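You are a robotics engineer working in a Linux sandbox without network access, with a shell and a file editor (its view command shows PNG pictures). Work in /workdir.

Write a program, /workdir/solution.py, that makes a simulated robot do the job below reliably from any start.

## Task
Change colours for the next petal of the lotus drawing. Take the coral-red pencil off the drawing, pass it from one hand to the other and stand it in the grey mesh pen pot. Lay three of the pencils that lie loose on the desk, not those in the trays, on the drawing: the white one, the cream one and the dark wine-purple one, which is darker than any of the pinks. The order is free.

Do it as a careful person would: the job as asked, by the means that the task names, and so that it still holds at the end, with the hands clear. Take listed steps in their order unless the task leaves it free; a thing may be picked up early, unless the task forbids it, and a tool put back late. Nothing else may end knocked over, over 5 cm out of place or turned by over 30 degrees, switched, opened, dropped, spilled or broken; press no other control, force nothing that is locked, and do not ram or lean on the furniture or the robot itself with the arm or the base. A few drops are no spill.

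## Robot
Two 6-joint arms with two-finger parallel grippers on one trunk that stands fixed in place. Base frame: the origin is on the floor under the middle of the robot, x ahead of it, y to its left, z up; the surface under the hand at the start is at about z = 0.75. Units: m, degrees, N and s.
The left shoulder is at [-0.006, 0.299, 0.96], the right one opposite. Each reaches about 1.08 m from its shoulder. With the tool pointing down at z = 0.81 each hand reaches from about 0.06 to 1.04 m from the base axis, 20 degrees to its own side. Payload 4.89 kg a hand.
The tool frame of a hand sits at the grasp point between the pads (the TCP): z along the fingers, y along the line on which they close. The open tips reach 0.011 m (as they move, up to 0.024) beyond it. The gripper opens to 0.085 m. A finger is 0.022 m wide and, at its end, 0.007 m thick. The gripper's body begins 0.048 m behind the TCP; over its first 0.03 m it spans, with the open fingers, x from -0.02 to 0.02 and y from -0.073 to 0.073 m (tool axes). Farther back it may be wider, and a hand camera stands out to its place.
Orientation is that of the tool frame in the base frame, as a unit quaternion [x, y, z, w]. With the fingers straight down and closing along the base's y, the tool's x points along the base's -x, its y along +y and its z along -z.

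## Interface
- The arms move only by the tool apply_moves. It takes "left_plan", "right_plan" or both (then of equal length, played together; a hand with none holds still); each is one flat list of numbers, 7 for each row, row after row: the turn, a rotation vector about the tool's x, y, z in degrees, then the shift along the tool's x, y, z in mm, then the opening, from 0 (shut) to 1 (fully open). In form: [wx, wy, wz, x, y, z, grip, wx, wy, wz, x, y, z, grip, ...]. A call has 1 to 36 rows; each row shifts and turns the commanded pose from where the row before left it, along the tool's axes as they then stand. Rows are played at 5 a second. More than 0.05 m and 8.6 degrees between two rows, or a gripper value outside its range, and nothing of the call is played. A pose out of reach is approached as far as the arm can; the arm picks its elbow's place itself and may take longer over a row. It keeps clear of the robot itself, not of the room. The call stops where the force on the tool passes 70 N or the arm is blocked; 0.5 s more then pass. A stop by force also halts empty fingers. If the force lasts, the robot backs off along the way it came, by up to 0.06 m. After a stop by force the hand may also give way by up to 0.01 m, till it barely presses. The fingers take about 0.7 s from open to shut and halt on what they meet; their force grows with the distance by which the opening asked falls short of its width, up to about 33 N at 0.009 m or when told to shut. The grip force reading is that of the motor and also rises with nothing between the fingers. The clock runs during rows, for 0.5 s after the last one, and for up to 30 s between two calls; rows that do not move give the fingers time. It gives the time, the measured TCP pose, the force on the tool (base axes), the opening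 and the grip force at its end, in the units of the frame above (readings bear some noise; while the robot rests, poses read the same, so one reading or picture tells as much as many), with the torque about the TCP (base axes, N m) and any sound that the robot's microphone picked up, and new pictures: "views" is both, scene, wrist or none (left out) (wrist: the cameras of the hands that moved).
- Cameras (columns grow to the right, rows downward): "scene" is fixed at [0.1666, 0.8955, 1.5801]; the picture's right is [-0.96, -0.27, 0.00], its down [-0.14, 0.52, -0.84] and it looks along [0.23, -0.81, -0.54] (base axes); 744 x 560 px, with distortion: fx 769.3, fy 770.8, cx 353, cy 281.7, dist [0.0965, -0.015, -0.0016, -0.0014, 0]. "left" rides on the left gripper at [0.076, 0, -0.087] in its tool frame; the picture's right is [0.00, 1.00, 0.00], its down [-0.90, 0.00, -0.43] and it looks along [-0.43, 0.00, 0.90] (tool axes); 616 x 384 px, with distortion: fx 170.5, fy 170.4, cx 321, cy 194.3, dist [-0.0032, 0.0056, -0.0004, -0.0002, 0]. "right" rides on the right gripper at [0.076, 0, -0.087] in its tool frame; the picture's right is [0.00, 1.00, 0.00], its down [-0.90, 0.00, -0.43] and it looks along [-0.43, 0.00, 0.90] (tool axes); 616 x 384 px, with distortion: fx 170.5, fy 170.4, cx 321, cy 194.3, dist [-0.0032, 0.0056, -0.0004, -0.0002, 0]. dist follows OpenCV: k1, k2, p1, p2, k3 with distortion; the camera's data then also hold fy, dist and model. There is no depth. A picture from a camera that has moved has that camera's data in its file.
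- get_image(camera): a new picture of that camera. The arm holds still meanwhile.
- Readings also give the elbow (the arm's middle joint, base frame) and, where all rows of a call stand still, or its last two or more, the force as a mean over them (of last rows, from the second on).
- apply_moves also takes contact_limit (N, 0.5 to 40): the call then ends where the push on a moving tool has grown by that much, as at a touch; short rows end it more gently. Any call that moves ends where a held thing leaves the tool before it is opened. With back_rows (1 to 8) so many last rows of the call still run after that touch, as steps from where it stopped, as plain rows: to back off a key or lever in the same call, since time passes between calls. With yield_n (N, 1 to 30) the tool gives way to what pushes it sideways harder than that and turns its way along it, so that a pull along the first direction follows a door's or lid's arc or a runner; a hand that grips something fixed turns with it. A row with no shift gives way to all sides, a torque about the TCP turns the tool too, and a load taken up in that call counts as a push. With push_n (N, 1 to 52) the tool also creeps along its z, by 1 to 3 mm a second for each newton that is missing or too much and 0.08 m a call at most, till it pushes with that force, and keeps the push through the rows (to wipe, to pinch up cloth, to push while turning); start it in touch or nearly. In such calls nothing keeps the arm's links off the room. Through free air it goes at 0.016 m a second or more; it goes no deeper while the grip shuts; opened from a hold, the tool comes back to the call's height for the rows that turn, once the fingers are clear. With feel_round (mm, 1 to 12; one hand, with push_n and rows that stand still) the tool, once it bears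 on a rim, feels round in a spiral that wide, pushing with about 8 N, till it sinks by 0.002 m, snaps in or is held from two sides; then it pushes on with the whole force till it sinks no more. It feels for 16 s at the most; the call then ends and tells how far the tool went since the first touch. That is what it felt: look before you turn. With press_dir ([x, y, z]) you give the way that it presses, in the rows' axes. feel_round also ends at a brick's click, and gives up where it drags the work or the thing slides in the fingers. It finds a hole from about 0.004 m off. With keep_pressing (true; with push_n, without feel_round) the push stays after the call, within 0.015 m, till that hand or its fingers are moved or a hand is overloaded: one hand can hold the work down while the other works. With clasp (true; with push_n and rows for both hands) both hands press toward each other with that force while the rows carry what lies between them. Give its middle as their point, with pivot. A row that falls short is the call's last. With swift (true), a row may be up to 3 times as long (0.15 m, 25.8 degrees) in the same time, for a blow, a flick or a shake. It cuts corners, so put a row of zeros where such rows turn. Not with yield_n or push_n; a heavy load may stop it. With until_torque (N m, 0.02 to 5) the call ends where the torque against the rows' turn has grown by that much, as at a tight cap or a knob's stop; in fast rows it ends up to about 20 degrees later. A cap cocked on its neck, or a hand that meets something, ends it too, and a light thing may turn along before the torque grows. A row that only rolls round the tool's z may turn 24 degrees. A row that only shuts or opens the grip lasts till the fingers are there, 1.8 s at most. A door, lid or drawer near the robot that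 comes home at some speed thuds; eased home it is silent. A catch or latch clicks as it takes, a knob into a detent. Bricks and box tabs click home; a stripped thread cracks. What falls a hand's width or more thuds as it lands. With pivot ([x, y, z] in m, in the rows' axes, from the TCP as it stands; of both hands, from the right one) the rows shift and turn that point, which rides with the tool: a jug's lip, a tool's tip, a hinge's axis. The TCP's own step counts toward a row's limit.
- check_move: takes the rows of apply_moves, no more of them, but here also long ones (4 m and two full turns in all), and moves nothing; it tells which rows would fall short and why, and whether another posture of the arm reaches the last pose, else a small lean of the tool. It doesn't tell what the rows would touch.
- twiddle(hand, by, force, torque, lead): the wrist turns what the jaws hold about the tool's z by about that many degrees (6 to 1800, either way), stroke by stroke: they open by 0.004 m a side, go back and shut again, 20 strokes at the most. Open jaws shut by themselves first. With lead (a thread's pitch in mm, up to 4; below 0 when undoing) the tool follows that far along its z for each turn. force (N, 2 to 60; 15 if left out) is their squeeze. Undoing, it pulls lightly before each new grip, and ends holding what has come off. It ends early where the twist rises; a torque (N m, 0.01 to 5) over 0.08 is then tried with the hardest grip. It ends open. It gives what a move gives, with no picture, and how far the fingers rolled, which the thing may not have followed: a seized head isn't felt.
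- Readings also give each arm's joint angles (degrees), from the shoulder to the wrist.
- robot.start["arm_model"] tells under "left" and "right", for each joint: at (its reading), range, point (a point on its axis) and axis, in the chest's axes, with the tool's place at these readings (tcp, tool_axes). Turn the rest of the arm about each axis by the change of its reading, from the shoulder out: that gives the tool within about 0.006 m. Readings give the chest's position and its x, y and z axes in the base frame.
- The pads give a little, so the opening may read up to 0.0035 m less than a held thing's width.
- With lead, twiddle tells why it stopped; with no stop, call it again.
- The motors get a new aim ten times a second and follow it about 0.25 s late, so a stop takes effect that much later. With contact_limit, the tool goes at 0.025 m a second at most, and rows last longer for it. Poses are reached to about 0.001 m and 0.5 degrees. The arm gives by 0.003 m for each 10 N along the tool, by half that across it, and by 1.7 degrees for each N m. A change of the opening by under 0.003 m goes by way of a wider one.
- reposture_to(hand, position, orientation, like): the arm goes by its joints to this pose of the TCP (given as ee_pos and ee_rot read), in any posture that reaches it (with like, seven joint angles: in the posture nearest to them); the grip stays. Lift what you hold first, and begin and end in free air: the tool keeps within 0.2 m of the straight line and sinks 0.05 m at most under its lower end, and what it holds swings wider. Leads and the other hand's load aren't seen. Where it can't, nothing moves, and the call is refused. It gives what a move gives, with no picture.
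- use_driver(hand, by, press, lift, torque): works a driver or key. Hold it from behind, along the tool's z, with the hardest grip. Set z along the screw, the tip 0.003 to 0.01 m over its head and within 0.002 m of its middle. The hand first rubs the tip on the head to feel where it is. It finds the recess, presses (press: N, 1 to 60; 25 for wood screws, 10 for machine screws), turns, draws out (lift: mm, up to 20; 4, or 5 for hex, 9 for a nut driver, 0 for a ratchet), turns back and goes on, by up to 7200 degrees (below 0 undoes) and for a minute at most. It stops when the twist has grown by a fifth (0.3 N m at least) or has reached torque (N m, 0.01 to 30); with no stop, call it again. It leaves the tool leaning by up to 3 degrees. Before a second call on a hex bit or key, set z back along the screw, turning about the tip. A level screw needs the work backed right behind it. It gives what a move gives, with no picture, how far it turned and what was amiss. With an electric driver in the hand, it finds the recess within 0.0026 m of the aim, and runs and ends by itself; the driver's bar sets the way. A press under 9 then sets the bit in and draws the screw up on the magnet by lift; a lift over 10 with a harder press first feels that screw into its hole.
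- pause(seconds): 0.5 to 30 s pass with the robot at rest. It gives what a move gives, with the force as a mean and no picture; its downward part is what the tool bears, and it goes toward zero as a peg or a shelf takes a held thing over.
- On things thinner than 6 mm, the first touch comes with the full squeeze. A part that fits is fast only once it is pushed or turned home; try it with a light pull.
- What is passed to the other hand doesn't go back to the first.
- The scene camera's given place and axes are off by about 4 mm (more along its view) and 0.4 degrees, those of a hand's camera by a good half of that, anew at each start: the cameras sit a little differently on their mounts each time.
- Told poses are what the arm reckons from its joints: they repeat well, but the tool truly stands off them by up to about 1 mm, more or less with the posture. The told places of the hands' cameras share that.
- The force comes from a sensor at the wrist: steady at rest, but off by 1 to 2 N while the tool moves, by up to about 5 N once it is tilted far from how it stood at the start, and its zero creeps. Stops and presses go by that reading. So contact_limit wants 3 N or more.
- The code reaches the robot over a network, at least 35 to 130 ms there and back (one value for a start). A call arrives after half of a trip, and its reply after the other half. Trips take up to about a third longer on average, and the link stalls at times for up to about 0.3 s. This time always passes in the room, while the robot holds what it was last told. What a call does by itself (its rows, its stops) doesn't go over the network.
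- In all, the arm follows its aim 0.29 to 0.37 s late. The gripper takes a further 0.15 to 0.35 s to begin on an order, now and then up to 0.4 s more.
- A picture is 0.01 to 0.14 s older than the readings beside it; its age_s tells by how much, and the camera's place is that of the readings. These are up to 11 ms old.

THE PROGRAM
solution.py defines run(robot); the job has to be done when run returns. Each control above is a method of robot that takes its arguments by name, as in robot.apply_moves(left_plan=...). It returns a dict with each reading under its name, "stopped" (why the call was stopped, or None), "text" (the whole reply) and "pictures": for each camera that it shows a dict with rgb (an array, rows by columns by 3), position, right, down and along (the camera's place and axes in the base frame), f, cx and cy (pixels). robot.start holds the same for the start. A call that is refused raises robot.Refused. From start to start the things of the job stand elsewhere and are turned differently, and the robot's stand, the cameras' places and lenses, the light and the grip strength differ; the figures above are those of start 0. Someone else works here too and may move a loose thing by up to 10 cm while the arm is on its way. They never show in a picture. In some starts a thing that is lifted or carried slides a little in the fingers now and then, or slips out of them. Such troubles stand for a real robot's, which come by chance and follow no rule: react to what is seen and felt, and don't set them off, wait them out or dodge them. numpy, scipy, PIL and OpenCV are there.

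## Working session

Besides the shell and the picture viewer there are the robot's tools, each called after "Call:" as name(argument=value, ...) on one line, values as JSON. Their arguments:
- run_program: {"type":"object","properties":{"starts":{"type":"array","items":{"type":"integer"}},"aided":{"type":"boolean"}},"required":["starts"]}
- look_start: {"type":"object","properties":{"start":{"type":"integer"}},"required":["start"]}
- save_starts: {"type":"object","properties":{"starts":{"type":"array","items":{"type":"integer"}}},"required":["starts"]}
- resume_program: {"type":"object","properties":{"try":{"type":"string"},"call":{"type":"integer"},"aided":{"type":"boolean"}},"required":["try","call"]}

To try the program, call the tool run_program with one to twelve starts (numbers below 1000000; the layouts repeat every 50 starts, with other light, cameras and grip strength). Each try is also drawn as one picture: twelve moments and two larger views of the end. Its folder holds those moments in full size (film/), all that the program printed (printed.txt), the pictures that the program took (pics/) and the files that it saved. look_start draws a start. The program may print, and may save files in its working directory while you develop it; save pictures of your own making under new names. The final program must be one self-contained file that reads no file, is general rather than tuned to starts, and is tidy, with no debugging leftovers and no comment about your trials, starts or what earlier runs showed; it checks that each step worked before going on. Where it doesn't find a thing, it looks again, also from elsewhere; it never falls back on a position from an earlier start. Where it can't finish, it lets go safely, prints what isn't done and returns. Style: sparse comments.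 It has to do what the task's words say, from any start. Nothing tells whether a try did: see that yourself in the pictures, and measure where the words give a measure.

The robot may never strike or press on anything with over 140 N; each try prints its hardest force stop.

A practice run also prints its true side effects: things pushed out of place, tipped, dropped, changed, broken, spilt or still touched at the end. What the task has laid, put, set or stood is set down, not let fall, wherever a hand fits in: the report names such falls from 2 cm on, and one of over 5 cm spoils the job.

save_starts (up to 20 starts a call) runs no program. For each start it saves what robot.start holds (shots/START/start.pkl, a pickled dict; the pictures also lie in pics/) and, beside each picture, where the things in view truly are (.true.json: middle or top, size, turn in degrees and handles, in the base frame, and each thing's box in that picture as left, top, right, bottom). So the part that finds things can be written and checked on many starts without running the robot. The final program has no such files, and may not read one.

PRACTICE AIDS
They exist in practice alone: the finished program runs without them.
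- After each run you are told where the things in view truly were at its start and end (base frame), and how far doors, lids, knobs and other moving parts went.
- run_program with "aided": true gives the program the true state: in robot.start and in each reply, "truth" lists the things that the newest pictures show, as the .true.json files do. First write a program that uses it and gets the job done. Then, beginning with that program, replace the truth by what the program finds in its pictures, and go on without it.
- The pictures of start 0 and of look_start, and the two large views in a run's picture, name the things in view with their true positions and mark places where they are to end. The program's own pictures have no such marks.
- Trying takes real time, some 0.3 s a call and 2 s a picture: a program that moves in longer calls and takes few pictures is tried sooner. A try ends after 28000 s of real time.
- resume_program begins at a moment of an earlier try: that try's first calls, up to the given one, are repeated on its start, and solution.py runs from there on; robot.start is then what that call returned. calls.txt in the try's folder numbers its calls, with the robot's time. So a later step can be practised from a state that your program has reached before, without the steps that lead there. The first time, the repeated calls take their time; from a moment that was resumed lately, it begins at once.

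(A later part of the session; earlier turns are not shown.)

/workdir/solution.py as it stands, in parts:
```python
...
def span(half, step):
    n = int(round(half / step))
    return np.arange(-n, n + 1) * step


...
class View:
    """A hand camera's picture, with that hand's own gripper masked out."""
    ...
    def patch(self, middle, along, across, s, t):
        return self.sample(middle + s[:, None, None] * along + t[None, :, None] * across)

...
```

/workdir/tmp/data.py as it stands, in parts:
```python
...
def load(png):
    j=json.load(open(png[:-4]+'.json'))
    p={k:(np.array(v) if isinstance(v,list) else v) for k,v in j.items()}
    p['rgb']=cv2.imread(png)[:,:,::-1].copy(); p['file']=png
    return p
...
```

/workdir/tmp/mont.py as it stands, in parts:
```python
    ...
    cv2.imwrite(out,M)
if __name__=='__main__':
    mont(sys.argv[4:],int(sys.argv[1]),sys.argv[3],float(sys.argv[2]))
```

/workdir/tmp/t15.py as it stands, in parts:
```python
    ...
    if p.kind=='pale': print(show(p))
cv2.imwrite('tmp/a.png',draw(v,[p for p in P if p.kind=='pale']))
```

Call:
run_program(starts=[35,36,37,38,39,40,41,42,43,44,45,46])

```text
start 35: the program ran to its end; ended at 171 s after 106 calls; force stops 0; side effects: none; picture: runs/017_start35/film.png
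truly, at the start (base frame, m): neon coral pencil middle [0.879, -0.215, 0.776], turned -104.0 degrees; pen pot middle [0.6, 0.239, 0.799], turned 26.0 degrees; white pencil middle [0.589, -0.202, 0.754], turned 82.0 degrees; lotus drawing middle [0.896, -0.122, 0.772], its own corners [[0.726, -0.034, 0.772], [0.766, -0.262, 0.772], [1.066, -0.209, 0.772], [1.026, 0.018, 0.772]], 100% lying open; cream pencil middle [0.383, 0.0, 0.754], turned -36.0 degrees; mulberry pencil middle [0.412, -0.189, 0.754], turned -130.0 degrees; pumpkin pencil middle [0.717, 0.14, 0.757], turned -104.0 degrees; blush pencil middle [0.725, 0.139, 0.757], turned -104.0 degrees; amber pencil middle [0.706, 0.04, 0.754], turned -12.0 degrees; burnt umber pencil middle [0.702, 0.024, 0.754], turned -12.0 degrees; peach pencil middle [0.733, 0.136, 0.757], turned -104.0 degrees; salmon pencil middle [0.741, 0.135, 0.757], turned -104.0 degrees; lemon yellow pencil middle [0.707, 0.005, 0.754], turned -11.0 degrees; sunflower pencil middle [0.713, 0.013, 0.754], turned -11.0 degrees; yellow ochre pencil middle [0.727, 0.027, 0.754], turned -12.0 degrees; jasmine yellow pencil middle [0.788, 0.122, 0.757], turned -104.0 degrees
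truly, at the end (base frame, m): neon coral pencil middle [0.602, 0.254, 0.826], turned -92.0 degrees; pen pot middle [0.601, 0.238, 0.799], turned 26.0 degrees; white pencil middle [0.866, -0.132, 0.776], turned 10.0 degrees; lotus drawing middle [0.896, -0.122, 0.772], its own corners [[0.726, -0.035, 0.772], [0.766, -0.262, 0.772], [1.066, -0.21, 0.772], [1.027, 0.018, 0.772]], 100% lying open; cream pencil middle [0.851, -0.094, 0.776], turned 10.0 degrees; mulberry pencil middle [0.877, -0.181, 0.776], turned -170.0 degrees; tangerine pencil middle [0.626, -0.446, 0.754], turned -88.0 degrees; magenta pencil middle [0.652, -0.438, 0.754], turned -91.0 degrees; binder clip middle [0.696, 0.588, 0.757], turned -60.0 degrees; rose pink pencil middle [0.678, -0.43, 0.754], turned -87.0 degrees; eraser middle [0.7, -0.6, 0.756], turned -65.0 degrees
truly, parts that move: binder clip's jaw turns from 0 (shut) to 40 (open) degrees: -0 at the start, -0 to -0 on the way, -0 at the end; sketchbook cover turns from 0 (shut) to 185 (open) degrees: -0 at the start, -0 to -0 on the way, -0 at the end

start 36: the program ran to its end; ended at 176 s after 108 calls; force stops 0; side effects: none; picture: runs/017_start36/film.png
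truly, at the start (base frame, m): neon coral pencil middle [0.929, -0.215, 0.776], turned -104.0 degrees; pen pot middle [0.495, 0.138, 0.799], turned 2.0 degrees; white pencil middle [0.54, -0.354, 0.754], turned -63.0 degrees; lotus drawing middle [0.946, -0.122, 0.772], its own corners [[0.776, -0.034, 0.772], [0.816, -0.262, 0.772], [1.116, -0.21, 0.772], [1.076, 0.018, 0.772]], 100% lying open; cream pencil middle [0.44, -0.057, 0.754], turned -37.0 degrees; mulberry pencil middle [0.44, -0.287, 0.754], turned -96.0 degrees
truly, at the end (base frame, m): neon coral pencil middle [0.495, 0.153, 0.826], turned -87.0 degrees; pen pot middle [0.495, 0.137, 0.799], turned 2.0 degrees; white pencil middle [0.908, -0.131, 0.776], turned 10.0 degrees; lotus drawing middle [0.947, -0.125, 0.772], its own corners [[0.776, -0.038, 0.772], [0.817, -0.266, 0.772], [1.117, -0.212, 0.772], [1.077, 0.015, 0.772]], 100% lying open; cream pencil middle [0.918, -0.17, 0.776], turned 10.0 degrees; mulberry pencil middle [0.901, -0.089, 0.776], turned -170.0 degrees; tangerine pencil middle [0.676, -0.446, 0.754], turned -88.0 degrees
truly, parts that move: sketchbook cover turns from 0 (shut) to 185 (open) degrees: -0 at the start, -0 to -0 on the way, -0 at the end; swatch book cover turns from 0 (shut) to 185 (open) degrees: -0 at the start, -0 to -0 on the way, -0 at the end

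start 37: the program ran to its end; ended at 174 s after 107 calls; force stops 0; side effects: none; picture: runs/017_start37/film.png
truly, at the start (base frame, m): neon coral pencil middle [0.879, -0.165, 0.776], turned -104.0 degrees; pen pot middle [0.556, 0.497, 0.799], turned 117.0 degrees; white pencil middle [0.457, -0.142, 0.754], turned 49.0 degrees; lotus drawing middle [0.896, -0.072, 0.772], its own corners [[0.726, 0.016, 0.772], [0.766, -0.212, 0.772], [1.066, -0.159, 0.772], [1.026, 0.068, 0.772]], 100% lying open; cream pencil middle [0.482, 0.255, 0.754], turned 37.0 degrees; mulberry pencil middle [0.404, 0.109, 0.754], turned -14.0 degrees; fuchsia pencil middle [0.636, -0.056, 0.754], turned -89.0 degrees; carmine pencil middle [0.657, -0.07, 0.754], turned -92.0 degrees
truly, at the end (base frame, m): neon coral pencil middle [0.557, 0.513, 0.826], turned -88.0 degrees; pen pot middle [0.557, 0.496, 0.799], turned 117.0 degrees; white pencil middle [0.865, -0.076, 0.776], turned 8.0 degrees; lotus drawing middle [0.896, -0.069, 0.772], its own corners [[0.727, 0.02, 0.772], [0.764, -0.208, 0.772], [1.065, -0.158, 0.772], [1.028, 0.069, 0.772]], 100% lying open; cream pencil middle [0.862, -0.035, 0.776], turned 9.0 degrees; mulberry pencil middle [0.879, -0.123, 0.776], turned 9.0 degrees; tangerine pencil middle [0.626, -0.396, 0.754], turned -88.0 degrees; blending stump middle [0.639, -0.71, 0.755], turned -82.0 degrees; eraser middle [0.7, -0.55, 0.756], turned -65.0 degrees; binder clip's jaw middle [0.701, 0.641, 0.766], turned to -0.0 degrees (shut 0.0, open 40.0); magenta pencil middle [0.652, -0.388, 0.754], turned -91.0 degrees
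truly, parts that move: binder clip's jaw turns from 0 (shut) to 40 (open) degrees: -0 at the start, -0 to -0 on the way, -0 at the end; binder clip's jaw turns from 0 (shut) to 40 (open) degrees: -0 at the start, -0 to -0 on the way, -0 at the end; binder clip's jaw turns from 0 (shut) to 40 (open) degrees: -0 at the start, -0 to -0 on the way, -0 at the end; sketchbook cover turns from 0 (shut) to 185 (open) degrees: -0 at the start, -0 to -0 on the way, -0 at the end

start 38: the program ran to its end; ended at 180 s after 106 calls; force stops 0; side effects: none; picture: runs/017_start38/film.png
truly, at the start (base frame, m): neon coral pencil middle [0.879, -0.265, 0.776], turned -104.0 degrees; pen pot middle [0.501, 0.313, 0.799], turned -178.0 degrees; white pencil middle [0.463, -0.35, 0.754], turned 31.0 degrees; lotus drawing middle [0.896, -0.172, 0.772], its own corners [[0.726, -0.084, 0.772], [0.766, -0.312, 0.772], [1.066, -0.26, 0.772], [1.026, -0.032, 0.772]], 100% lying open; cream pencil middle [0.506, 0.122, 0.754], turned 133.0 degrees; mulberry pencil middle [0.514, -0.167, 0.754], turned -80.0 degrees; tangerine pencil middle [0.626, -0.496, 0.754], turned -88.0 degrees; magenta pencil middle [0.652, -0.488, 0.754], turned -91.0 degrees; rose pink pencil middle [0.678, -0.48, 0.754], turned -87.0 degrees; jet black pencil middle [0.789, -0.466, 0.768], turned 93.0 degrees; peat pencil middle [0.797, -0.465, 0.768], turned 93.0 degrees; spruce pencil middle [0.776, -0.354, 0.754], turned 28.0 degrees; iron grey pencil middle [0.805, -0.466, 0.768], turned 93.0 degrees; olive green pencil middle [0.792, -0.378, 0.754], turned 21.0 degrees; soot pencil middle [0.813, -0.464, 0.768], turned 93.0 degrees; pumpkin pencil middle [0.717, 0.09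, 0.757], turned -104.0 degrees
truly, at the end (base frame, m): neon coral pencil middle [0.501, 0.328, 0.826], turned -88.0 degrees; pen pot middle [0.501, 0.312, 0.799], turned -178.0 degrees; white pencil middle [0.867, -0.184, 0.776], turned 10.0 degrees; lotus drawing middle [0.896, -0.17, 0.772], its own corners [[0.727, -0.081, 0.772], [0.764, -0.308, 0.772], [1.065, -0.259, 0.772], [1.027, -0.031, 0.772]], 100% lying open; cream pencil middle [0.861, -0.153, 0.776], turned 10.0 degrees; mulberry pencil middle [0.878, -0.234, 0.776], turned -171.0 degrees; tangerine pencil middle [0.626, -0.496, 0.754], turned -88.0 degrees; magenta pencil middle [0.652, -0.488, 0.754], turned -91.0 degrees; rose pink pencil middle [0.678, -0.48, 0.754], turned -87.0 degrees; binder clip middle [0.697, 0.538, 0.757], turned -60.0 degrees
truly, parts that move: binder clip's jaw turns from 0 (shut) to 40 (open) degrees: -0 at the start, -0 to -0 on the way, -0 at the end; sketchbook cover turns from 0 (shut) to 185 (open) degrees: -0 at the start, -0 to -0 on the way, -0 at the end; binder clip's jaw turns from 0 (shut) to 40 (open) degrees: -0 at the start, -0 to -0 on the way, -0 at the end; binder clip's jaw turns from 0 (shut) to 40 (open) degrees: -0 at the start, -0 to -0 on the way, -0 at the end

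start 39: the program ran to its end; ended at 167 s after 107 calls; force stops 0; side effects: none; picture: runs/017_start39/film.png
truly, at the start (base frame, m): neon coral pencil middle [0.879, -0.165, 0.776], turned -104.0 degrees; pen pot middle [0.397, 0.392, 0.799], turned -122.0 degrees; white pencil middle [0.422, -0.344, 0.754], turned 140.0 degrees; lotus drawing middle [0.896, -0.072, 0.772], its own corners [[0.726, 0.016, 0.772], [0.766, -0.212, 0.772], [1.066, -0.16, 0.772], [1.026, 0.068, 0.772]], 100% lying open; cream pencil middle [0.56, 0.18, 0.754], turned -22.0 degrees; mulberry pencil middle [0.484, -0.171, 0.754], turned 167.0 degrees; pumpkin pencil middle [0.717, 0.19, 0.757], turned -104.0 degrees; fuchsia pencil middle [0.636, -0.056, 0.754], turned -89.0 degrees; carmine pencil middle [0.657, -0.07, 0.754], turned -92.0 degrees; blush pencil middle [0.725, 0.189, 0.757], turned -104.0 degrees; tangerine pencil middle [0.626, -0.396, 0.754], turned -88.0 degrees; peach pencil middle [0.733, 0.186, 0.757], turned -104.0 degrees; magenta pencil middle [0.652, -0.388, 0.754], turned -91.0 degrees; salmon pencil middle [0.741, 0.184, 0.757], turned -104.0 degrees; amber pencil middle [0.706, 0.09, 0.754], turned -12.0 degrees; burnt umber pencil middle [0.702, 0.074, 0.754], turned -12.0 degrees
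truly, at the end (base frame, m): neon coral pencil middle [0.398, 0.407, 0.826], turned -92.0 degrees; pen pot middle [0.397, 0.391, 0.799], turned -122.0 degrees; white pencil middle [0.869, -0.075, 0.776], turned -170.0 degrees; lotus drawing middle [0.896, -0.073, 0.772], its own corners [[0.726, 0.014, 0.772], [0.766, -0.213, 0.772], [1.066, -0.16, 0.772], [1.026, 0.068, 0.772]], 100% lying open; cream pencil middle [0.874, -0.113, 0.776], turned 10.0 degrees; mulberry pencil middle [0.863, -0.033, 0.776], turned -170.0 degrees; tangerine pencil middle [0.626, -0.396, 0.754], turned -88.0 degrees; blending stump middle [0.639, -0.71, 0.755], turned -82.0 degrees; eraser middle [0.7, -0.55, 0.756], turned -65.0 degrees; magenta pencil middle [0.652, -0.388, 0.754], turned -91.0 degrees
truly, parts that move: sketchbook cover turns from 0 (shut) to 185 (open) degrees: -0 at the start, -0 to -0 on the way, -0 at the end; swatch book cover turns from 0 (shut) to 185 (open) degrees: -0 at the start, -0 to -0 on the way, -0 at the end

start 40: the program ran to its end; ended at 185 s after 108 calls; force stops 0; side effects: none; picture: runs/017_start40/film.png
truly, at the start (base frame, m): neon coral pencil middle [0.829, -0.215, 0.776], turned -104.0 degrees; pen pot middle [0.549, 0.193, 0.799], turned -168.0 degrees; white pencil middle [0.42, -0.057, 0.754], turned -23.0 degrees; lotus drawing middle [0.846, -0.122, 0.772], its own corners [[0.676, -0.034, 0.772], [0.716, -0.262, 0.772], [1.016, -0.21, 0.772], [0.976, 0.018, 0.772]], 100% lying open; cream pencil middle [0.332, 0.087, 0.754], turned -163.0 degrees; mulberry pencil middle [0.37, -0.151, 0.754], turned -21.0 degrees; rose pink pencil middle [0.628, -0.43, 0.754], turned -87.0 degrees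; magenta pencil middle [0.602, -0.438, 0.754], turned -91.0 degrees; jet black pencil middle [0.739, -0.416, 0.768], turned 93.0 degrees; spruce pencil middle [0.726, -0.304, 0.754], turned 28.0 degrees; tangerine pencil middle [0.576, -0.446, 0.754], turned -88.0 degrees; peat pencil middle [0.747, -0.415, 0.768], turned 93.0 degrees; olive green pencil middle [0.742, -0.328, 0.754], turned 21.0 degrees; iron grey pencil middle [0.755, -0.416, 0.768], turned 93.0 degrees; soot pencil middle [0.763, -0.414, 0.768], turned 93.0 degrees; leaf green pencil middle [0.753, -0.313, 0.754], turned 21.0 degrees
truly, at the end (base frame, m): neon coral pencil middle [0.55, 0.207, 0.826], turned -87.0 degrees; pen pot middle [0.55, 0.191, 0.799], turned -168.0 degrees; white pencil middle [0.817, -0.13, 0.776], turned 10.0 degrees; lotus drawing middle [0.845, -0.118, 0.772], its own corners [[0.677, -0.027, 0.772], [0.712, -0.255, 0.772], [1.014, -0.209, 0.772], [0.978, 0.019, 0.772]], 100% lying open; cream pencil middle [0.81, -0.091, 0.776], turned -170.0 degrees; mulberry pencil middle [0.823, -0.177, 0.776], turned 10.0 degrees; tangerine pencil middle [0.576, -0.446, 0.754], turned -88.0 degrees; magenta pencil middle [0.602, -0.438, 0.754], turned -91.0 degrees; eraser middle [0.65, -0.6, 0.756], turned -65.0 degrees; binder clip middle [0.647, 0.588, 0.757], turned -60.0 degrees; rose pink pencil middle [0.628, -0.43, 0.754], turned -87.0 degrees; blending stump middle [0.589, -0.76, 0.755], turned -82.0 degrees
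truly, parts that move: binder clip's jaw turns from 0 (shut) to 40 (open) degrees: -0 at the start, -0 to -0 on the way, -0 at the end; binder clip's jaw turns from 0 (shut) to 40 (open) degrees: -0 at the start, -0 to -0 on the way, -0 at the end; sketchbook cover turns from 0 (shut) to 185 (open) degrees: -0 at the start, -0 to -0 on the way, -0 at the end; binder clip's jaw turns from 0 (shut) to 40 (open) degrees: -0 at the start, -0 to -0 on the way, -0 at the end

start 41: the program ran to its end; ended at 183 s after 107 calls; force stops 0; side effects: none; picture: runs/017_start41/film.png
truly, at the start (base frame, m): neon coral pencil middle [0.929, -0.215, 0.776], turned -104.0 degrees; pen pot middle [0.602, 0.203, 0.799], turned -124.0 degrees; white pencil middle [0.422, -0.306, 0.754], turned 138.0 degrees; lotus drawing middle [0.946, -0.122, 0.772], its own corners [[0.776, -0.034, 0.772], [0.816, -0.262, 0.772], [1.116, -0.21, 0.772], [1.076, 0.018, 0.772]], 100% lying open; cream pencil middle [0.505, -0.071, 0.754], turned -126.0 degrees; mulberry pencil middle [0.432, -0.145, 0.754], turned -90.0 degrees; tangerine pencil middle [0.676, -0.446, 0.754], turned -88.0 degrees; magenta pencil middle [0.702, -0.438, 0.754], turned -91.0 degrees; rose pink pencil middle [0.728, -0.43, 0.754], turned -87.0 degrees; eraser middle [0.75, -0.6, 0.756], turned -65.0 degrees; jet black pencil middle [0.839, -0.416, 0.768], turned 93.0 degrees; peat pencil middle [0.847, -0.415, 0.768], turned 93.0 degrees; swatch book cover middle [0.843, -0.444, 0.76], turned to -0.0 degrees (shut 0.0, open 185.0); iron grey pencil middle [0.855, -0.416, 0.768], turned 93.0 degrees; swatch book middle [0.843, -0.444, 0.754], turned -86.0 degrees; soot pencil middle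 [0.863, -0.414, 0.768], turned 93.0 degrees
truly, at the end (base frame, m): neon coral pencil middle [0.604, 0.218, 0.826], turned -93.0 degrees; pen pot middle [0.602, 0.202, 0.799], turned -124.0 degrees; white pencil middle [0.907, -0.124, 0.776], turned -170.0 degrees; lotus drawing middle [0.946, -0.122, 0.772], its own corners [[0.776, -0.033, 0.772], [0.815, -0.261, 0.772], [1.116, -0.21, 0.772], [1.077, 0.018, 0.772]], 100% lying open; cream pencil middle [0.924, -0.166, 0.776], turned -170.0 degrees; mulberry pencil middle [0.901, -0.092, 0.776], turned -170.0 degrees; tangerine pencil middle [0.676, -0.446, 0.754], turned -88.0 degrees
truly, parts that move: swatch book cover turns from 0 (shut) to 185 (open) degrees: -0 at the start, -0 to -0 on the way, -0 at the end; sketchbook cover turns from 0 (shut) to 185 (open) degrees: -0 at the start, -0 to -0 on the way, -0 at the end

start 42: the program ran to its end; ended at 176 s after 107 calls; force stops 0; side effects: none; picture: runs/017_start42/film.png
truly, at the start (base frame, m): neon coral pencil middle [0.879, -0.265, 0.776], turned -104.0 degrees; pen pot middle [0.588, 0.221, 0.799], turned 111.0 degrees; white pencil middle [0.408, -0.359, 0.754], turned 119.0 degrees; lotus drawing middle [0.896, -0.172, 0.772], its own corners [[0.726, -0.084, 0.772], [0.766, -0.312, 0.772], [1.066, -0.26, 0.772], [1.026, -0.032, 0.772]], 100% lying open; cream pencil middle [0.518, -0.001, 0.754], turned 139.0 degrees; mulberry pencil middle [0.513, -0.345, 0.754], turned -97.0 degrees; pumpkin pencil middle [0.717, 0.09, 0.757], turned -104.0 degrees; blush pencil middle [0.725, 0.089, 0.757], turned -104.0 degrees; amber pencil middle [0.706, -0.01, 0.754], turned -12.0 degrees; burnt umber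 pencil middle [0.702, -0.026, 0.754], turned -12.0 degrees; peach pencil middle [0.733, 0.086, 0.757], turned -104.0 degrees; salmon pencil middle [0.741, 0.084, 0.757], turned -104.0 degrees; lemon yellow pencil middle [0.707, -0.045, 0.754], turned -11.0 degrees; sunflower pencil middle [0.713, -0.037, 0.754], turned -11.0 degrees; yellow ochre pencil middle [0.727, -0.023, 0.754], turned -12.0 degrees; jasmine yellow pencil middle [0.788, 0.072, 0.757], turned -104.0 degrees
truly, at the end (base frame, m): neon coral pencil middle [0.588, 0.236, 0.826], turned -87.0 degrees; pen pot middle [0.588, 0.22, 0.799], turned 111.0 degrees; white pencil middle [0.866, -0.175, 0.776], turned -170.0 degrees; lotus drawing middle [0.895, -0.171, 0.772], its own corners [[0.725, -0.083, 0.772], [0.764, -0.311, 0.772], [1.065, -0.259, 0.772], [1.026, -0.032, 0.772]], 100% lying open; cream pencil middle [0.858, -0.136, 0.776], turned -170.0 degrees; mulberry pencil middle [0.869, -0.216, 0.776], turned -170.0 degrees; tangerine pencil middle [0.626, -0.496, 0.754], turned -88.0 degrees; magenta pencil middle [0.652, -0.488, 0.754], turned -91.0 degrees; rose pink pencil middle [0.678, -0.48, 0.754], turned -87.0 degrees; binder clip middle [0.697, 0.538, 0.757], turned -60.0 degrees
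truly, parts that move: binder clip's jaw turns from 0 (shut) to 40 (open) degrees: -0 at the start, -0 to -0 on the way, -0 at the end; sketchbook cover turns from 0 (shut) to 185 (open) degrees: -0 at the start, -0 to -0 on the way, -0 at the end; binder clip's jaw turns from 0 (shut) to 40 (open) degrees: -0 at the start, -0 to -0 on the way, -0 at the end; binder clip's jaw turns from 0 (shut) to 40 (open) degrees: -0 at the start, -0 to -0 on the way, -0 at the end

start 43: the program ran to its end; ended at 168 s after 106 calls; force stops 0; side effects: none; picture: runs/017_start43/film.png
truly, at the start (base frame, m): neon coral pencil middle [0.879, -0.165, 0.776], turned -104.0 degrees; pen pot middle [0.588, 0.332, 0.799], turned -145.0 degrees; white pencil middle [0.512, -0.143, 0.754], turned 113.0 degrees; lotus drawing middle [0.896, -0.072, 0.772], its own corners [[0.726, 0.016, 0.772], [0.766, -0.212, 0.772], [1.066, -0.159, 0.772], [1.026, 0.068, 0.772]], 100% lying open; cream pencil middle [0.499, 0.057, 0.754], turned 127.0 degrees; mulberry pencil middle [0.399, -0.161, 0.754], turned 57.0 degrees; tangerine pencil middle [0.626, -0.396, 0.754], turned -88.0 degrees; magenta pencil middle [0.652, -0.388, 0.754], turned -91.0 degrees; pumpkin pencil middle [0.717, 0.19, 0.757], turned -104.0 degrees; rose pink pencil middle [0.678, -0.38, 0.754], turned -87.0 degrees; blush pencil middle [0.725, 0.189, 0.757], turned -104.0 degrees; peach pencil middle [0.733, 0.186, 0.757], turned -104.0 degrees; salmon pencil middle [0.741, 0.185, 0.757], turned -104.0 degrees; amber pencil middle [0.706, 0.09, 0.754], turned -12.0 degrees; burnt umber pencil middle [0.702, 0.074, 0.754], turned -12.0 degrees; jet black pencil middle [0.789, -0.366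, 0.768], turned 93.0 degrees
truly, at the end (base frame, m): neon coral pencil middle [0.587, 0.347, 0.826], turned -86.0 degrees; pen pot middle [0.588, 0.33, 0.799], turned -145.0 degrees; white pencil middle [0.859, -0.07, 0.776], turned 9.0 degrees; lotus drawing middle [0.896, -0.067, 0.772], its own corners [[0.727, 0.023, 0.772], [0.763, -0.205, 0.772], [1.065, -0.157, 0.772], [1.028, 0.071, 0.772]], 100% lying open; cream pencil middle [0.865, -0.11, 0.776], turned 11.0 degrees; mulberry pencil middle [0.854, -0.036, 0.776], turned 10.0 degrees; tangerine pencil middle [0.626, -0.396, 0.754], turned -88.0 degrees; blending stump middle [0.639, -0.71, 0.755], turned -82.0 degrees; eraser middle [0.7, -0.55, 0.756], turned -65.0 degrees; magenta pencil middle [0.652, -0.388, 0.754], turned -91.0 degrees
truly, parts that move: binder clip's jaw turns from 0 (shut) to 40 (open) degrees: -0 at the start, -0 to -0 on the way, -0 at the end; sketchbook cover turns from 0 (shut) to 185 (open) degrees: -0 at the start, -0 to -0 on the way, -0 at the end; binder clip's jaw turns from 0 (shut) to 40 (open) degrees: -0 at the start, -0 to -0 on the way, -0 at the end; binder clip's jaw turns from 0 (shut) to 40 (open) degrees: -0 at the start, -0 to -0 on the way, -0 at the end

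start 44: the program ran to its end; ended at 165 s after 104 calls; force stops 0; side effects: none; picture: runs/017_start44/film.png
truly, at the start (base frame, m): neon coral pencil middle [0.879, -0.165, 0.776], turned -104.0 degrees; pen pot middle [0.442, 0.335, 0.799], turned -54.0 degrees; white pencil middle [0.525, -0.057, 0.754], turned 163.0 degrees; lotus drawing middle [0.896, -0.072, 0.772], its own corners [[0.726, 0.016, 0.772], [0.766, -0.212, 0.772], [1.066, -0.16, 0.772], [1.026, 0.068, 0.772]], 100% lying open; cream pencil middle [0.424, 0.07, 0.754], turned 173.0 degrees; mulberry pencil middle [0.478, -0.204, 0.754], turned 55.0 degrees; pumpkin pencil middle [0.717, 0.19, 0.757], turned -104.0 degrees; blush pencil middle [0.725, 0.189, 0.757], turned -104.0 degrees; peach pencil middle [0.733, 0.186, 0.757], turned -104.0 degrees; tangerine pencil middle [0.626, -0.396, 0.754], turned -88.0 degrees; magenta pencil middle [0.652, -0.388, 0.754], turned -91.0 degrees; salmon pencil middle [0.741, 0.184, 0.757], turned -104.0 degrees; rose pink pencil middle [0.678, -0.38, 0.754], turned -87.0 degrees; amber pencil middle [0.706, 0.09, 0.754], turned -12.0 degrees; burnt umber pencil middle [0.702, 0.074, 0.754], turned -12.0 degrees; jet black pencil middle [0.789, -0.366, 0.768], turned 93.0 degrees
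truly, at the end (base frame, m): neon coral pencil middle [0.441, 0.35, 0.826], turned -84.0 degrees; pen pot middle [0.443, 0.333, 0.799], turned -54.0 degrees; white pencil middle [0.865, -0.083, 0.776], turned -171.0 degrees; lotus drawing middle [0.897, -0.072, 0.772], its own corners [[0.726, 0.016, 0.772], [0.766, -0.212, 0.772], [1.067, -0.159, 0.772], [1.027, 0.068, 0.772]], 100% lying open; cream pencil middle [0.859, -0.043, 0.776], turned -171.0 degrees; mulberry pencil middle [0.874, -0.134, 0.776], turned 9.0 degrees; tangerine pencil middle [0.626, -0.396, 0.754], turned -88.0 degrees; blending stump middle [0.639, -0.71, 0.755], turned -82.0 degrees; eraser middle [0.7, -0.55, 0.756], turned -65.0 degrees; magenta pencil middle [0.652, -0.388, 0.754], turned -91.0 degrees
truly, parts that move: sketchbook cover turns from 0 (shut) to 185 (open) degrees: -0 at the start, -0 to -0 on the way, -0 at the end; binder clip's jaw turns from 0 (shut) to 40 (open) degrees: -0 at the start, -0 to -0 on the way, -0 at the end

start 45: the program ran to its end; ended at 214 s after 133 calls; force stops 0; side effects: pencil fuchsia was pushed out of place; picture: runs/017_start45/film.png
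truly, at the start (base frame, m): neon coral pencil middle [0.879, -0.215, 0.776], turned -104.0 degrees; pen pot middle [0.439, 0.259, 0.799], turned 62.0 degrees; white pencil middle [0.493, -0.261, 0.754], turned 93.0 degrees; lotus drawing middle [0.896, -0.122, 0.772], its own corners [[0.726, -0.034, 0.772], [0.766, -0.262, 0.772], [1.066, -0.21, 0.772], [1.026, 0.018, 0.772]], 100% lying open; cream pencil middle [0.573, -0.019, 0.754], turned -74.0 degrees; mulberry pencil middle [0.408, -0.051, 0.754], turned 78.0 degrees; fuchsia pencil middle [0.636, -0.106, 0.754], turned -89.0 degrees; carmine pencil middle [0.657, -0.12, 0.754], turned -92.0 degrees; pumpkin pencil middle [0.717, 0.14, 0.757], turned -104.0 degrees; blush pencil middle [0.725, 0.139, 0.757], turned -104.0 degrees; peach pencil middle [0.733, 0.136, 0.757], turned -104.0 degrees; salmon pencil middle [0.741, 0.134, 0.757], turned -104.0 degrees; tangerine pencil middle [0.626, -0.446, 0.754], turned -88.0 degrees; amber pencil middle [0.706, 0.04, 0.754], turned -12.0 degrees; magenta pencil middle [0.652, -0.438, 0.754], turned -91.0 degrees; burnt umber pencil middle [0.702, 0.024, 0.754], turned -12.0 degrees
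truly, at the end (base frame, m): neon coral pencil middle [0.439, 0.274, 0.826], turned -87.0 degrees; pen pot middle [0.44, 0.257, 0.799], turned 62.0 degrees; white pencil middle [0.864, -0.127, 0.776], turned 10.0 degrees; lotus drawing middle [0.896, -0.122, 0.772], its own corners [[0.726, -0.034, 0.772], [0.765, -0.262, 0.772], [1.066, -0.21, 0.772], [1.027, 0.017, 0.772]], 100% lying open; cream pencil middle [0.872, -0.167, 0.776], turned -170.0 degrees; mulberry pencil middle [0.856, -0.09, 0.776], turned 10.0 degrees; tangerine pencil middle [0.626, -0.446, 0.754], turned -88.0 degrees; magenta pencil middle [0.652, -0.438, 0.754], turned -91.0 degrees; binder clip's jaw middle [0.701, 0.591, 0.766], turned to -0.0 degrees (shut 0.0, open 40.0); rose pink pencil middle [0.678, -0.43, 0.754], turned -87.0 degrees; eraser middle [0.7, -0.6, 0.756], turned -65.0 degrees; binder clip middle [0.697, 0.588, 0.757], turned -60.0 degrees
truly, parts that move: binder clip's jaw turns from 0 (shut) to 40 (open) degrees: -0 at the start, -0 to -0 on the way, -0 at the end; sketchbook cover turns from 0 (shut) to 185 (open) degrees: -0 at the start, -0 to -0 on the way, -0 at the end; swatch book cover turns from 0 (shut) to 185 (open) degrees: -0 at the start, -0 to -0 on the way, -0 at the end
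Trying again: the pencil slipped out of the right hand.

start 46: the program ran to its end; ended at 180 s after 108 calls; force stops 0; side effects: none; picture: runs/017_start46/film.png
truly, at the start (base frame, m): neon coral pencil middle [0.879, -0.265, 0.776], turned -104.0 degrees; pen pot middle [0.609, 0.172, 0.799], turned 98.0 degrees; white pencil middle [0.448, -0.104, 0.754], turned 24.0 degrees; lotus drawing middle [0.896, -0.172, 0.772], its own corners [[0.726, -0.084, 0.772], [0.766, -0.312, 0.772], [1.066, -0.26, 0.772], [1.026, -0.032, 0.772]], 100% lying open; cream pencil middle [0.471, 0.024, 0.754], turned 121.0 degrees; mulberry pencil middle [0.397, -0.411, 0.754], turned 34.0 degrees; tangerine pencil middle [0.626, -0.496, 0.754], turned -88.0 degrees; magenta pencil middle [0.652, -0.488, 0.754], turned -91.0 degrees; rose pink pencil middle [0.678, -0.48, 0.754], turned -87.0 degrees; pumpkin pencil middle [0.717, 0.09, 0.757], turned -104.0 degrees
truly, at the end (base frame, m): neon coral pencil middle [0.608, 0.186, 0.826], turned -86.0 degrees; pen pot middle [0.61, 0.17, 0.799], turned 98.0 degrees; white pencil middle [0.867, -0.181, 0.776], turned 10.0 degrees; lotus drawing middle [0.896, -0.17, 0.772], its own corners [[0.726, -0.081, 0.772], [0.764, -0.309, 0.772], [1.065, -0.259, 0.772], [1.027, -0.031, 0.772]], 100% lying open; cream pencil middle [0.864, -0.151, 0.776], turned 10.0 degrees; mulberry pencil middle [0.878, -0.231, 0.776], turned 10.0 degrees; tangerine pencil middle [0.626, -0.496, 0.754], turned -88.0 degrees; magenta pencil middle [0.652, -0.488, 0.754], turned -91.0 degrees; binder clip's jaw middle [0.701, 0.541, 0.766], turned to -0.0 degrees (shut 0.0, open 40.0); rose pink pencil middle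 [0.678, -0.48, 0.754], turned -87.0 degrees; binder clip middle [0.697, 0.538, 0.757], turned -60.0 degrees
truly, parts that move: binder clip's jaw turns from 0 (shut) to 40 (open) degrees: -0 at the start, -0 to -0 on the way, -0 at the end; sketchbook cover turns from 0 (shut) to 185 (open) degrees: -0 at the start, -0 to -0 on the way, -0 at the end; swatch book cover turns from 0 (shut) to 185 (open) degrees: -0 at the start, -0 to -0 on the way, -0 at the end
```

View /workdir/runs/017_start45/film.png

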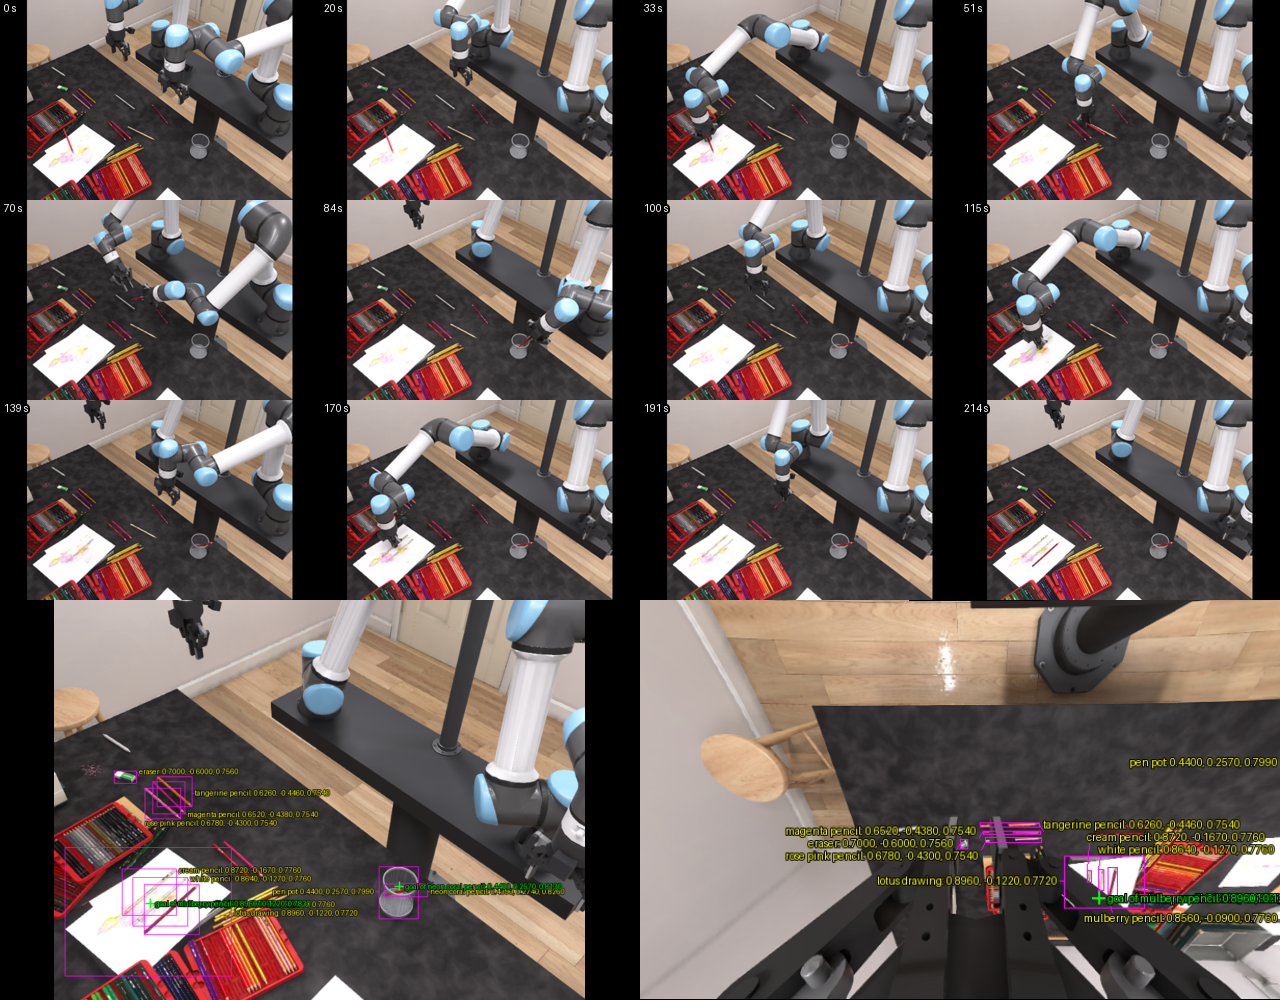

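```bash
cd /workdir; cat runs/017_start45/printed.txt; grep -n get_image runs/017_start45/calls.txt | tr '\n' ';'; echo; ls runs/017_start45/pics | grep png | tr '\n' ' '; python3 - <<'E'
import json,glob
for f in sorted(glob.glob('/workdir/runs/017_start45/pics/*.json')):
    if 'true' in f: continue
    d=json.load(open(f)); print(f.split('/')[-1],[round(v,3) for v in d['position']])
E
```

```text
Trying again: the pencil slipped out of the right hand.
3:3 4.4 s get_image;6:6 11.2 s get_image;8:8 14.5 s get_image;10:10 17.2 s get_image;12:12 19.8 s get_image;14:14 23.7 s get_image;16:16 26.6 s get_image;26:26 42.2 s get_image;28:28 44.2 s get_image;30:30 47.3 s get_image;38:38 60.8 s get_image;39:39 60.9 s get_image;47:47 77.6 s get_image;54:54 92.8 s get_image;56:56 94.9 s get_image;59:59 100.0 s get_image;61:61 103.2 s get_image;68:68 114.8 s get_image;74:74 122.7 s get_image;76:76 124.7 s get_image;78:78 128.0 s get_image;80:80 130.6 s get_image;82:82 133.1 s get_image;85:85 139.1 s get_image;87:87 141.4 s get_image;90:90 150.0 s get_image;92:92 152.8 s get_image;100:100 166.8 s get_image;106:106 174.5 s get_image;108:108 177.9 s get_image;110:110 180.4 s get_image;118:118 194.6 s get_image;124:124 203.0 s get_image;126:126 205.1 s get_image;128:128 207.4 s get_image;130:130 208.5 s get_image;132:132 209.9 s get_image;
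000_left.png 000_right.png 000_scene.png 003_left.png 007_right.png 010_right.png 012_right.png 015_right.png 017_right.png 020_right.png 032_right.png 035_right.png 037_right.png 047_right.png 048_left.png 059_left.png 068_left.png 071_left.png 075_right.png 077_right.png 086_right.png 093_right.png 095_right.png 097_right.png 100_right.png 102_right.png 106_left.png 108_left.png 112_right.png 114_right.png 123_right.png 130_right.png 132_right.png 135_right.png 144_right.png 151_right.png 153_right.png 155_right.png 157_right.png 159_right.png 000_left.json [0.464, 0.153, 1.219]
000_right.json [0.431, -0.238, 1.192]
000_scene.json [1.122, 0.675, 1.897]
003_left.json [0.34, 0.32, 1.07]
007_right.json [0.755, -0.165, 1.132]
010_right.json [0.69, -0.128, 1.081]
012_right.json [0.539, -0.13, 1.081]
015_right.json [0.39, -0.13, 1.081]
017_right.json [0.857, -0.218, 0.994]
020_right.json [0.858, -0.291, 0.924]
032_right.json [0.606, -0.182, 1.05]
035_right.json [0.56, -0.091, 0.975]
037_right.json [0.6, -0.196, 0.901]
047_right.json [0.5, -0.279, 0.885]
048_left.json [0.424, 0.031, 1.041]
059_left.json [0.363, 0.385, 1.105]
068_left.json [0.33, 0.305, 1.076]
071_left.json [0.326, 0.224, 1.076]
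075_right.json [0.473, -0.263, 0.975]
077_right.json [0.496, -0.336, 0.902]
086_right.json [0.79, -0.14, 0.905]
093_right.json [0.791, -0.141, 0.945]
095_right.json [0.771, -0.165, 1.133]
097_right.json [0.689, -0.35, 1.08]
100_right.json [0.54, -0.348, 1.081]
102_right.json [0.39, -0.349, 1.082]
106_left.json [0.389, 0.049, 1.081]
108_left.json [0.531, 0.051, 1.081]
112_right.json [0.538, -0.035, 0.974]
114_right.json [0.572, -0.095, 0.901]
123_right.json [0.798, -0.18, 0.903]
130_right.json [0.797, -0.18, 0.945]
132_right.json [0.395, -0.053, 0.975]
135_right.json [0.392, -0.124, 0.902]
144_right.json [0.782, -0.102, 0.906]
151_right.json [0.783, -0.102, 0.945]
153_right.json [0.771, -0.165, 1.134]
155_right.json [0.791, -0.139, 0.944]
157_right.json [0.797, -0.182, 0.945]
159_right.json [0.783, -0.1, 0.944]
```

```bash
cd /workdir; cat > tmp/t23.py <<'E'
import sys,json
exec(open('solution.py').read())
from PIL import Image, ImageDraw
def load(run,name):
    d=json.load(open(f'runs/{run}/pics/{name}.json')); d['rgb']=np.array(Image.open(f'runs/{run}/pics/{name}.png').convert('RGB'))
    v=View.__new__(View); v.rgb=d['rgb'].astype(np.float32); v.origin=np.array(d['position']); v.axes=np.array([d[k] for k in ('right','down','along')])
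    v.lens=[d['f'],d.get('fy',d['f']),d['cx'],d['cy']]; v.dist=d.get('dist',np.zeros(5)); v.free=np.ones(v.rgb.shape[:2],np.uint8); return v
if __name__=='__main__':
    run=sys.argv[1]; cx,cy=map(float,sys.argv[2:4]); ims=[]
    for n in sys.argv[4:]:
        v=load(run,n); rgb,seen=v.patch(np.array([cx,cy,0.754]),-X,-Y,span(0.13,0.001),span(0.2,0.001))
        im=Image.fromarray(np.uint8(np.clip(rgb*1.2,0,255)*seen[...,None])); ImageDraw.Draw(im).text((3,3),n); ims.append(im)
    W,H=ims[0].size; out=Image.new('RGB',(W*3,H*((len(ims)+2)//3)))
    for i,im in enumerate(ims): out.paste(im,(W*(i%3),H*(i//3)))
    out.save('tmp/a.png')
E
python3 tmp/t23.py 017_start45 0.62 -0.1 012_right 032_right 035_right 037_right 100_right 108_left
```

```text
(no output)
```

View /workdir/tmp/a.png

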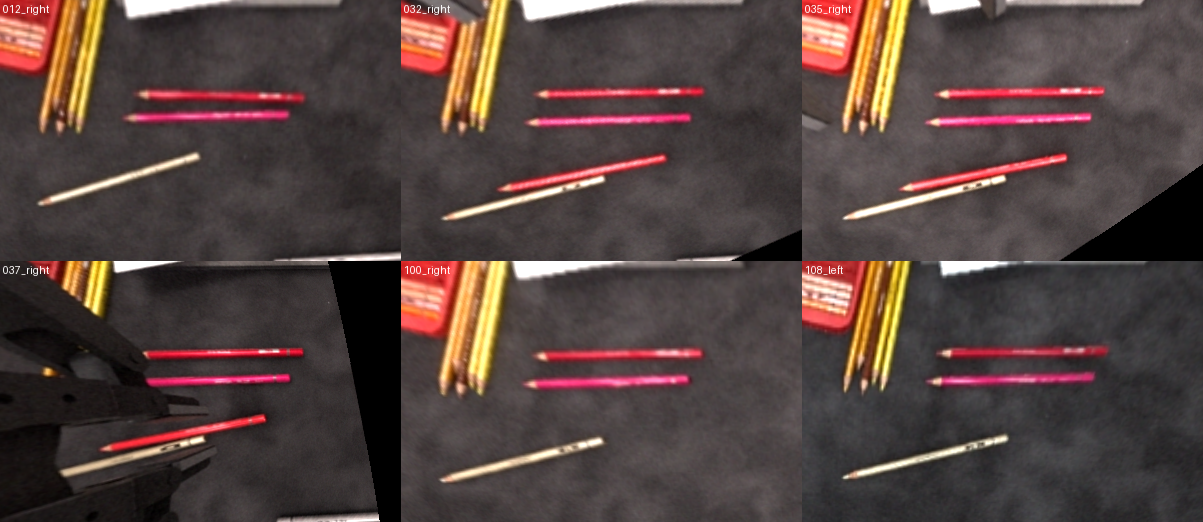

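```bash
cd /workdir; python3 tmp/t23.py 017_start45 0.62 -0.1 010_right 112_right 114_right 132_right 095_right 153_right
```

```text
(no output)
```

View /workdir/tmp/a.png

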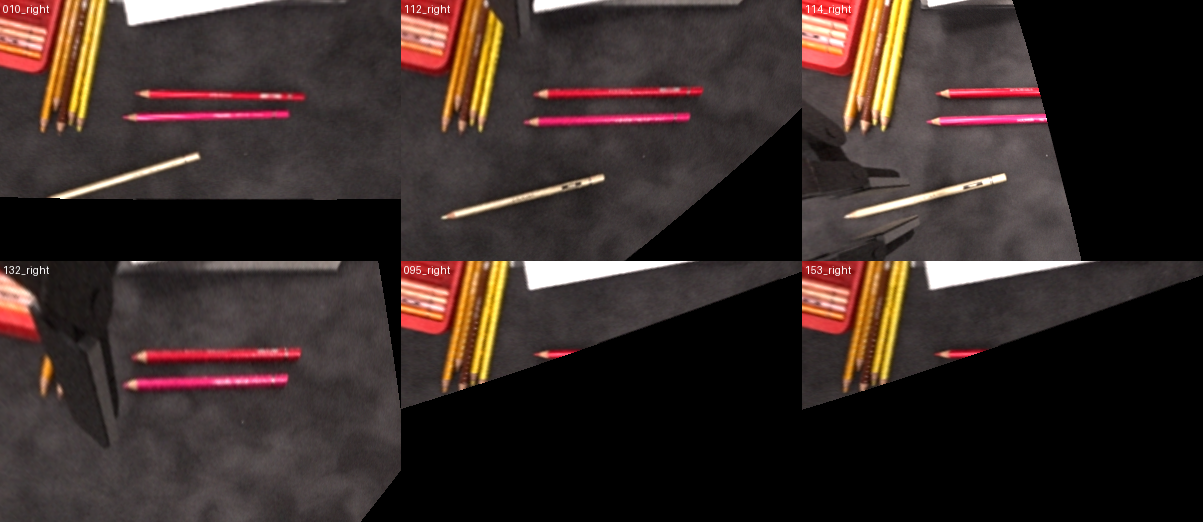

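```bash
cd /workdir; ls runs/017_start45/film; python3 - <<'E'
from PIL import Image
import glob
fs=sorted(glob.glob('runs/017_start45/film/*.png'))
a=[Image.open(f).convert('RGB') for f in (fs[0],fs[5],fs[-1])]; print(a[0].size)
w,h=a[0].size; box=(int(w*0.25),int(h*0.52),int(w*0.46),int(h*0.76))
o=Image.new('RGB',(1260,360))
for i,im in enumerate(a): o.paste(im.crop(box).resize((420,360),Image.LANCZOS),(420*i,0))
o.save('tmp/a.png')
E
sed -n 17,27p runs/017_start45/calls.txt
```

```text
00_0s.png
01_20s.png
02_33s.png
03_51s.png
04_70s.png
05_84s.png
06_100s.png
07_115s.png
08_139s.png
09_170s.png
10_191s.png
11_214s.png
(640, 400)
17 27.5 s apply_moves
18 30.2 s apply_moves
19 31.1 s apply_moves
20 33.0 s apply_moves
21 34.1 s apply_moves
22 36.7 s apply_moves
23 38.4 s apply_moves
24 39.6 s apply_moves
25 42.1 s apply_moves
26 42.2 s get_image
27 44.2 s apply_moves
```

View /workdir/tmp/a.png

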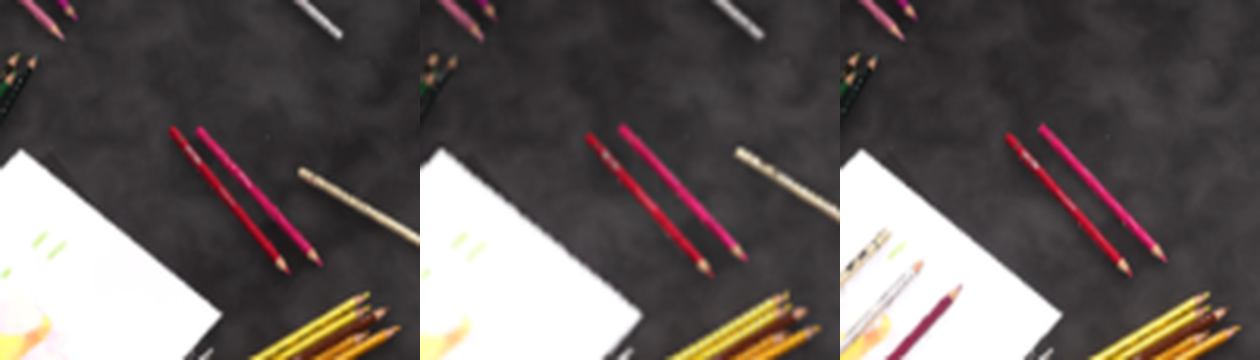

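```bash
cd /workdir; ls runs | sed 's/_start.*//' | uniq -c | tr '\n' ' '; echo; for d in runs/*; do if ! grep -q -E "FAULTS|injected" $d/solution.py; then if [ -s $d/printed.txt ] && grep -q -i -E "slip|moved|again" $d/printed.txt; then echo "$d: $(grep -i -E 'slip|moved|again' $d/printed.txt | head -4 | tr '\n' '|' | cut -c1-250)"; grep -h -B3 "slipped" $d/log.txt 2>/dev/null | head -8 | cut -c1-200; fi; fi; done
```

```text
      1 003       1 004       1 005      12 006       1 007      12 008       4 009       4 010       4 011      12 012      12 013       4 014       5 015       6 016      12 017 
runs/008_start0: Trying again: the drawing is not to be found.|Trying again: the drawing is not to be found.|Trying again: the drawing is not to be found.|Trying again: the drawing is not to be found.|
runs/008_start1: Trying again: the pencil slipped out of the right hand.|
stop 36.1 stopped in row 11 (right hand): the force on the tool changed by as much as was asked; the commanded pose now lies on the row's li 0.0853 0.022
touch [ 0.0002 -0.0001  0.0008]
stop 42.6 stopped in row 10 (right hand): the held thing left the tool; the commanded pose is now the measured one 0.0853 0.0
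TROUBLE 42.6 the pencil slipped out of the right hand
runs/008_start10: Trying again: the pot is out of reach.|Trying again: the pot is out of reach.|Trying again: the pot is out of reach.|Trying again: the pot is out of reach.|
runs/008_start17: Trying again: the drawing is not to be found.|
runs/008_start21: Trying again: the pot is out of reach.|Trying again: the pot is out of reach.|Trying again: the pot is out of reach.|Trying again: the pot is out of reach.|
runs/008_start5: Trying again: the pencil does not show on the drawing.|
runs/017_start45: Trying again: the pencil slipped out of the right hand.|
```

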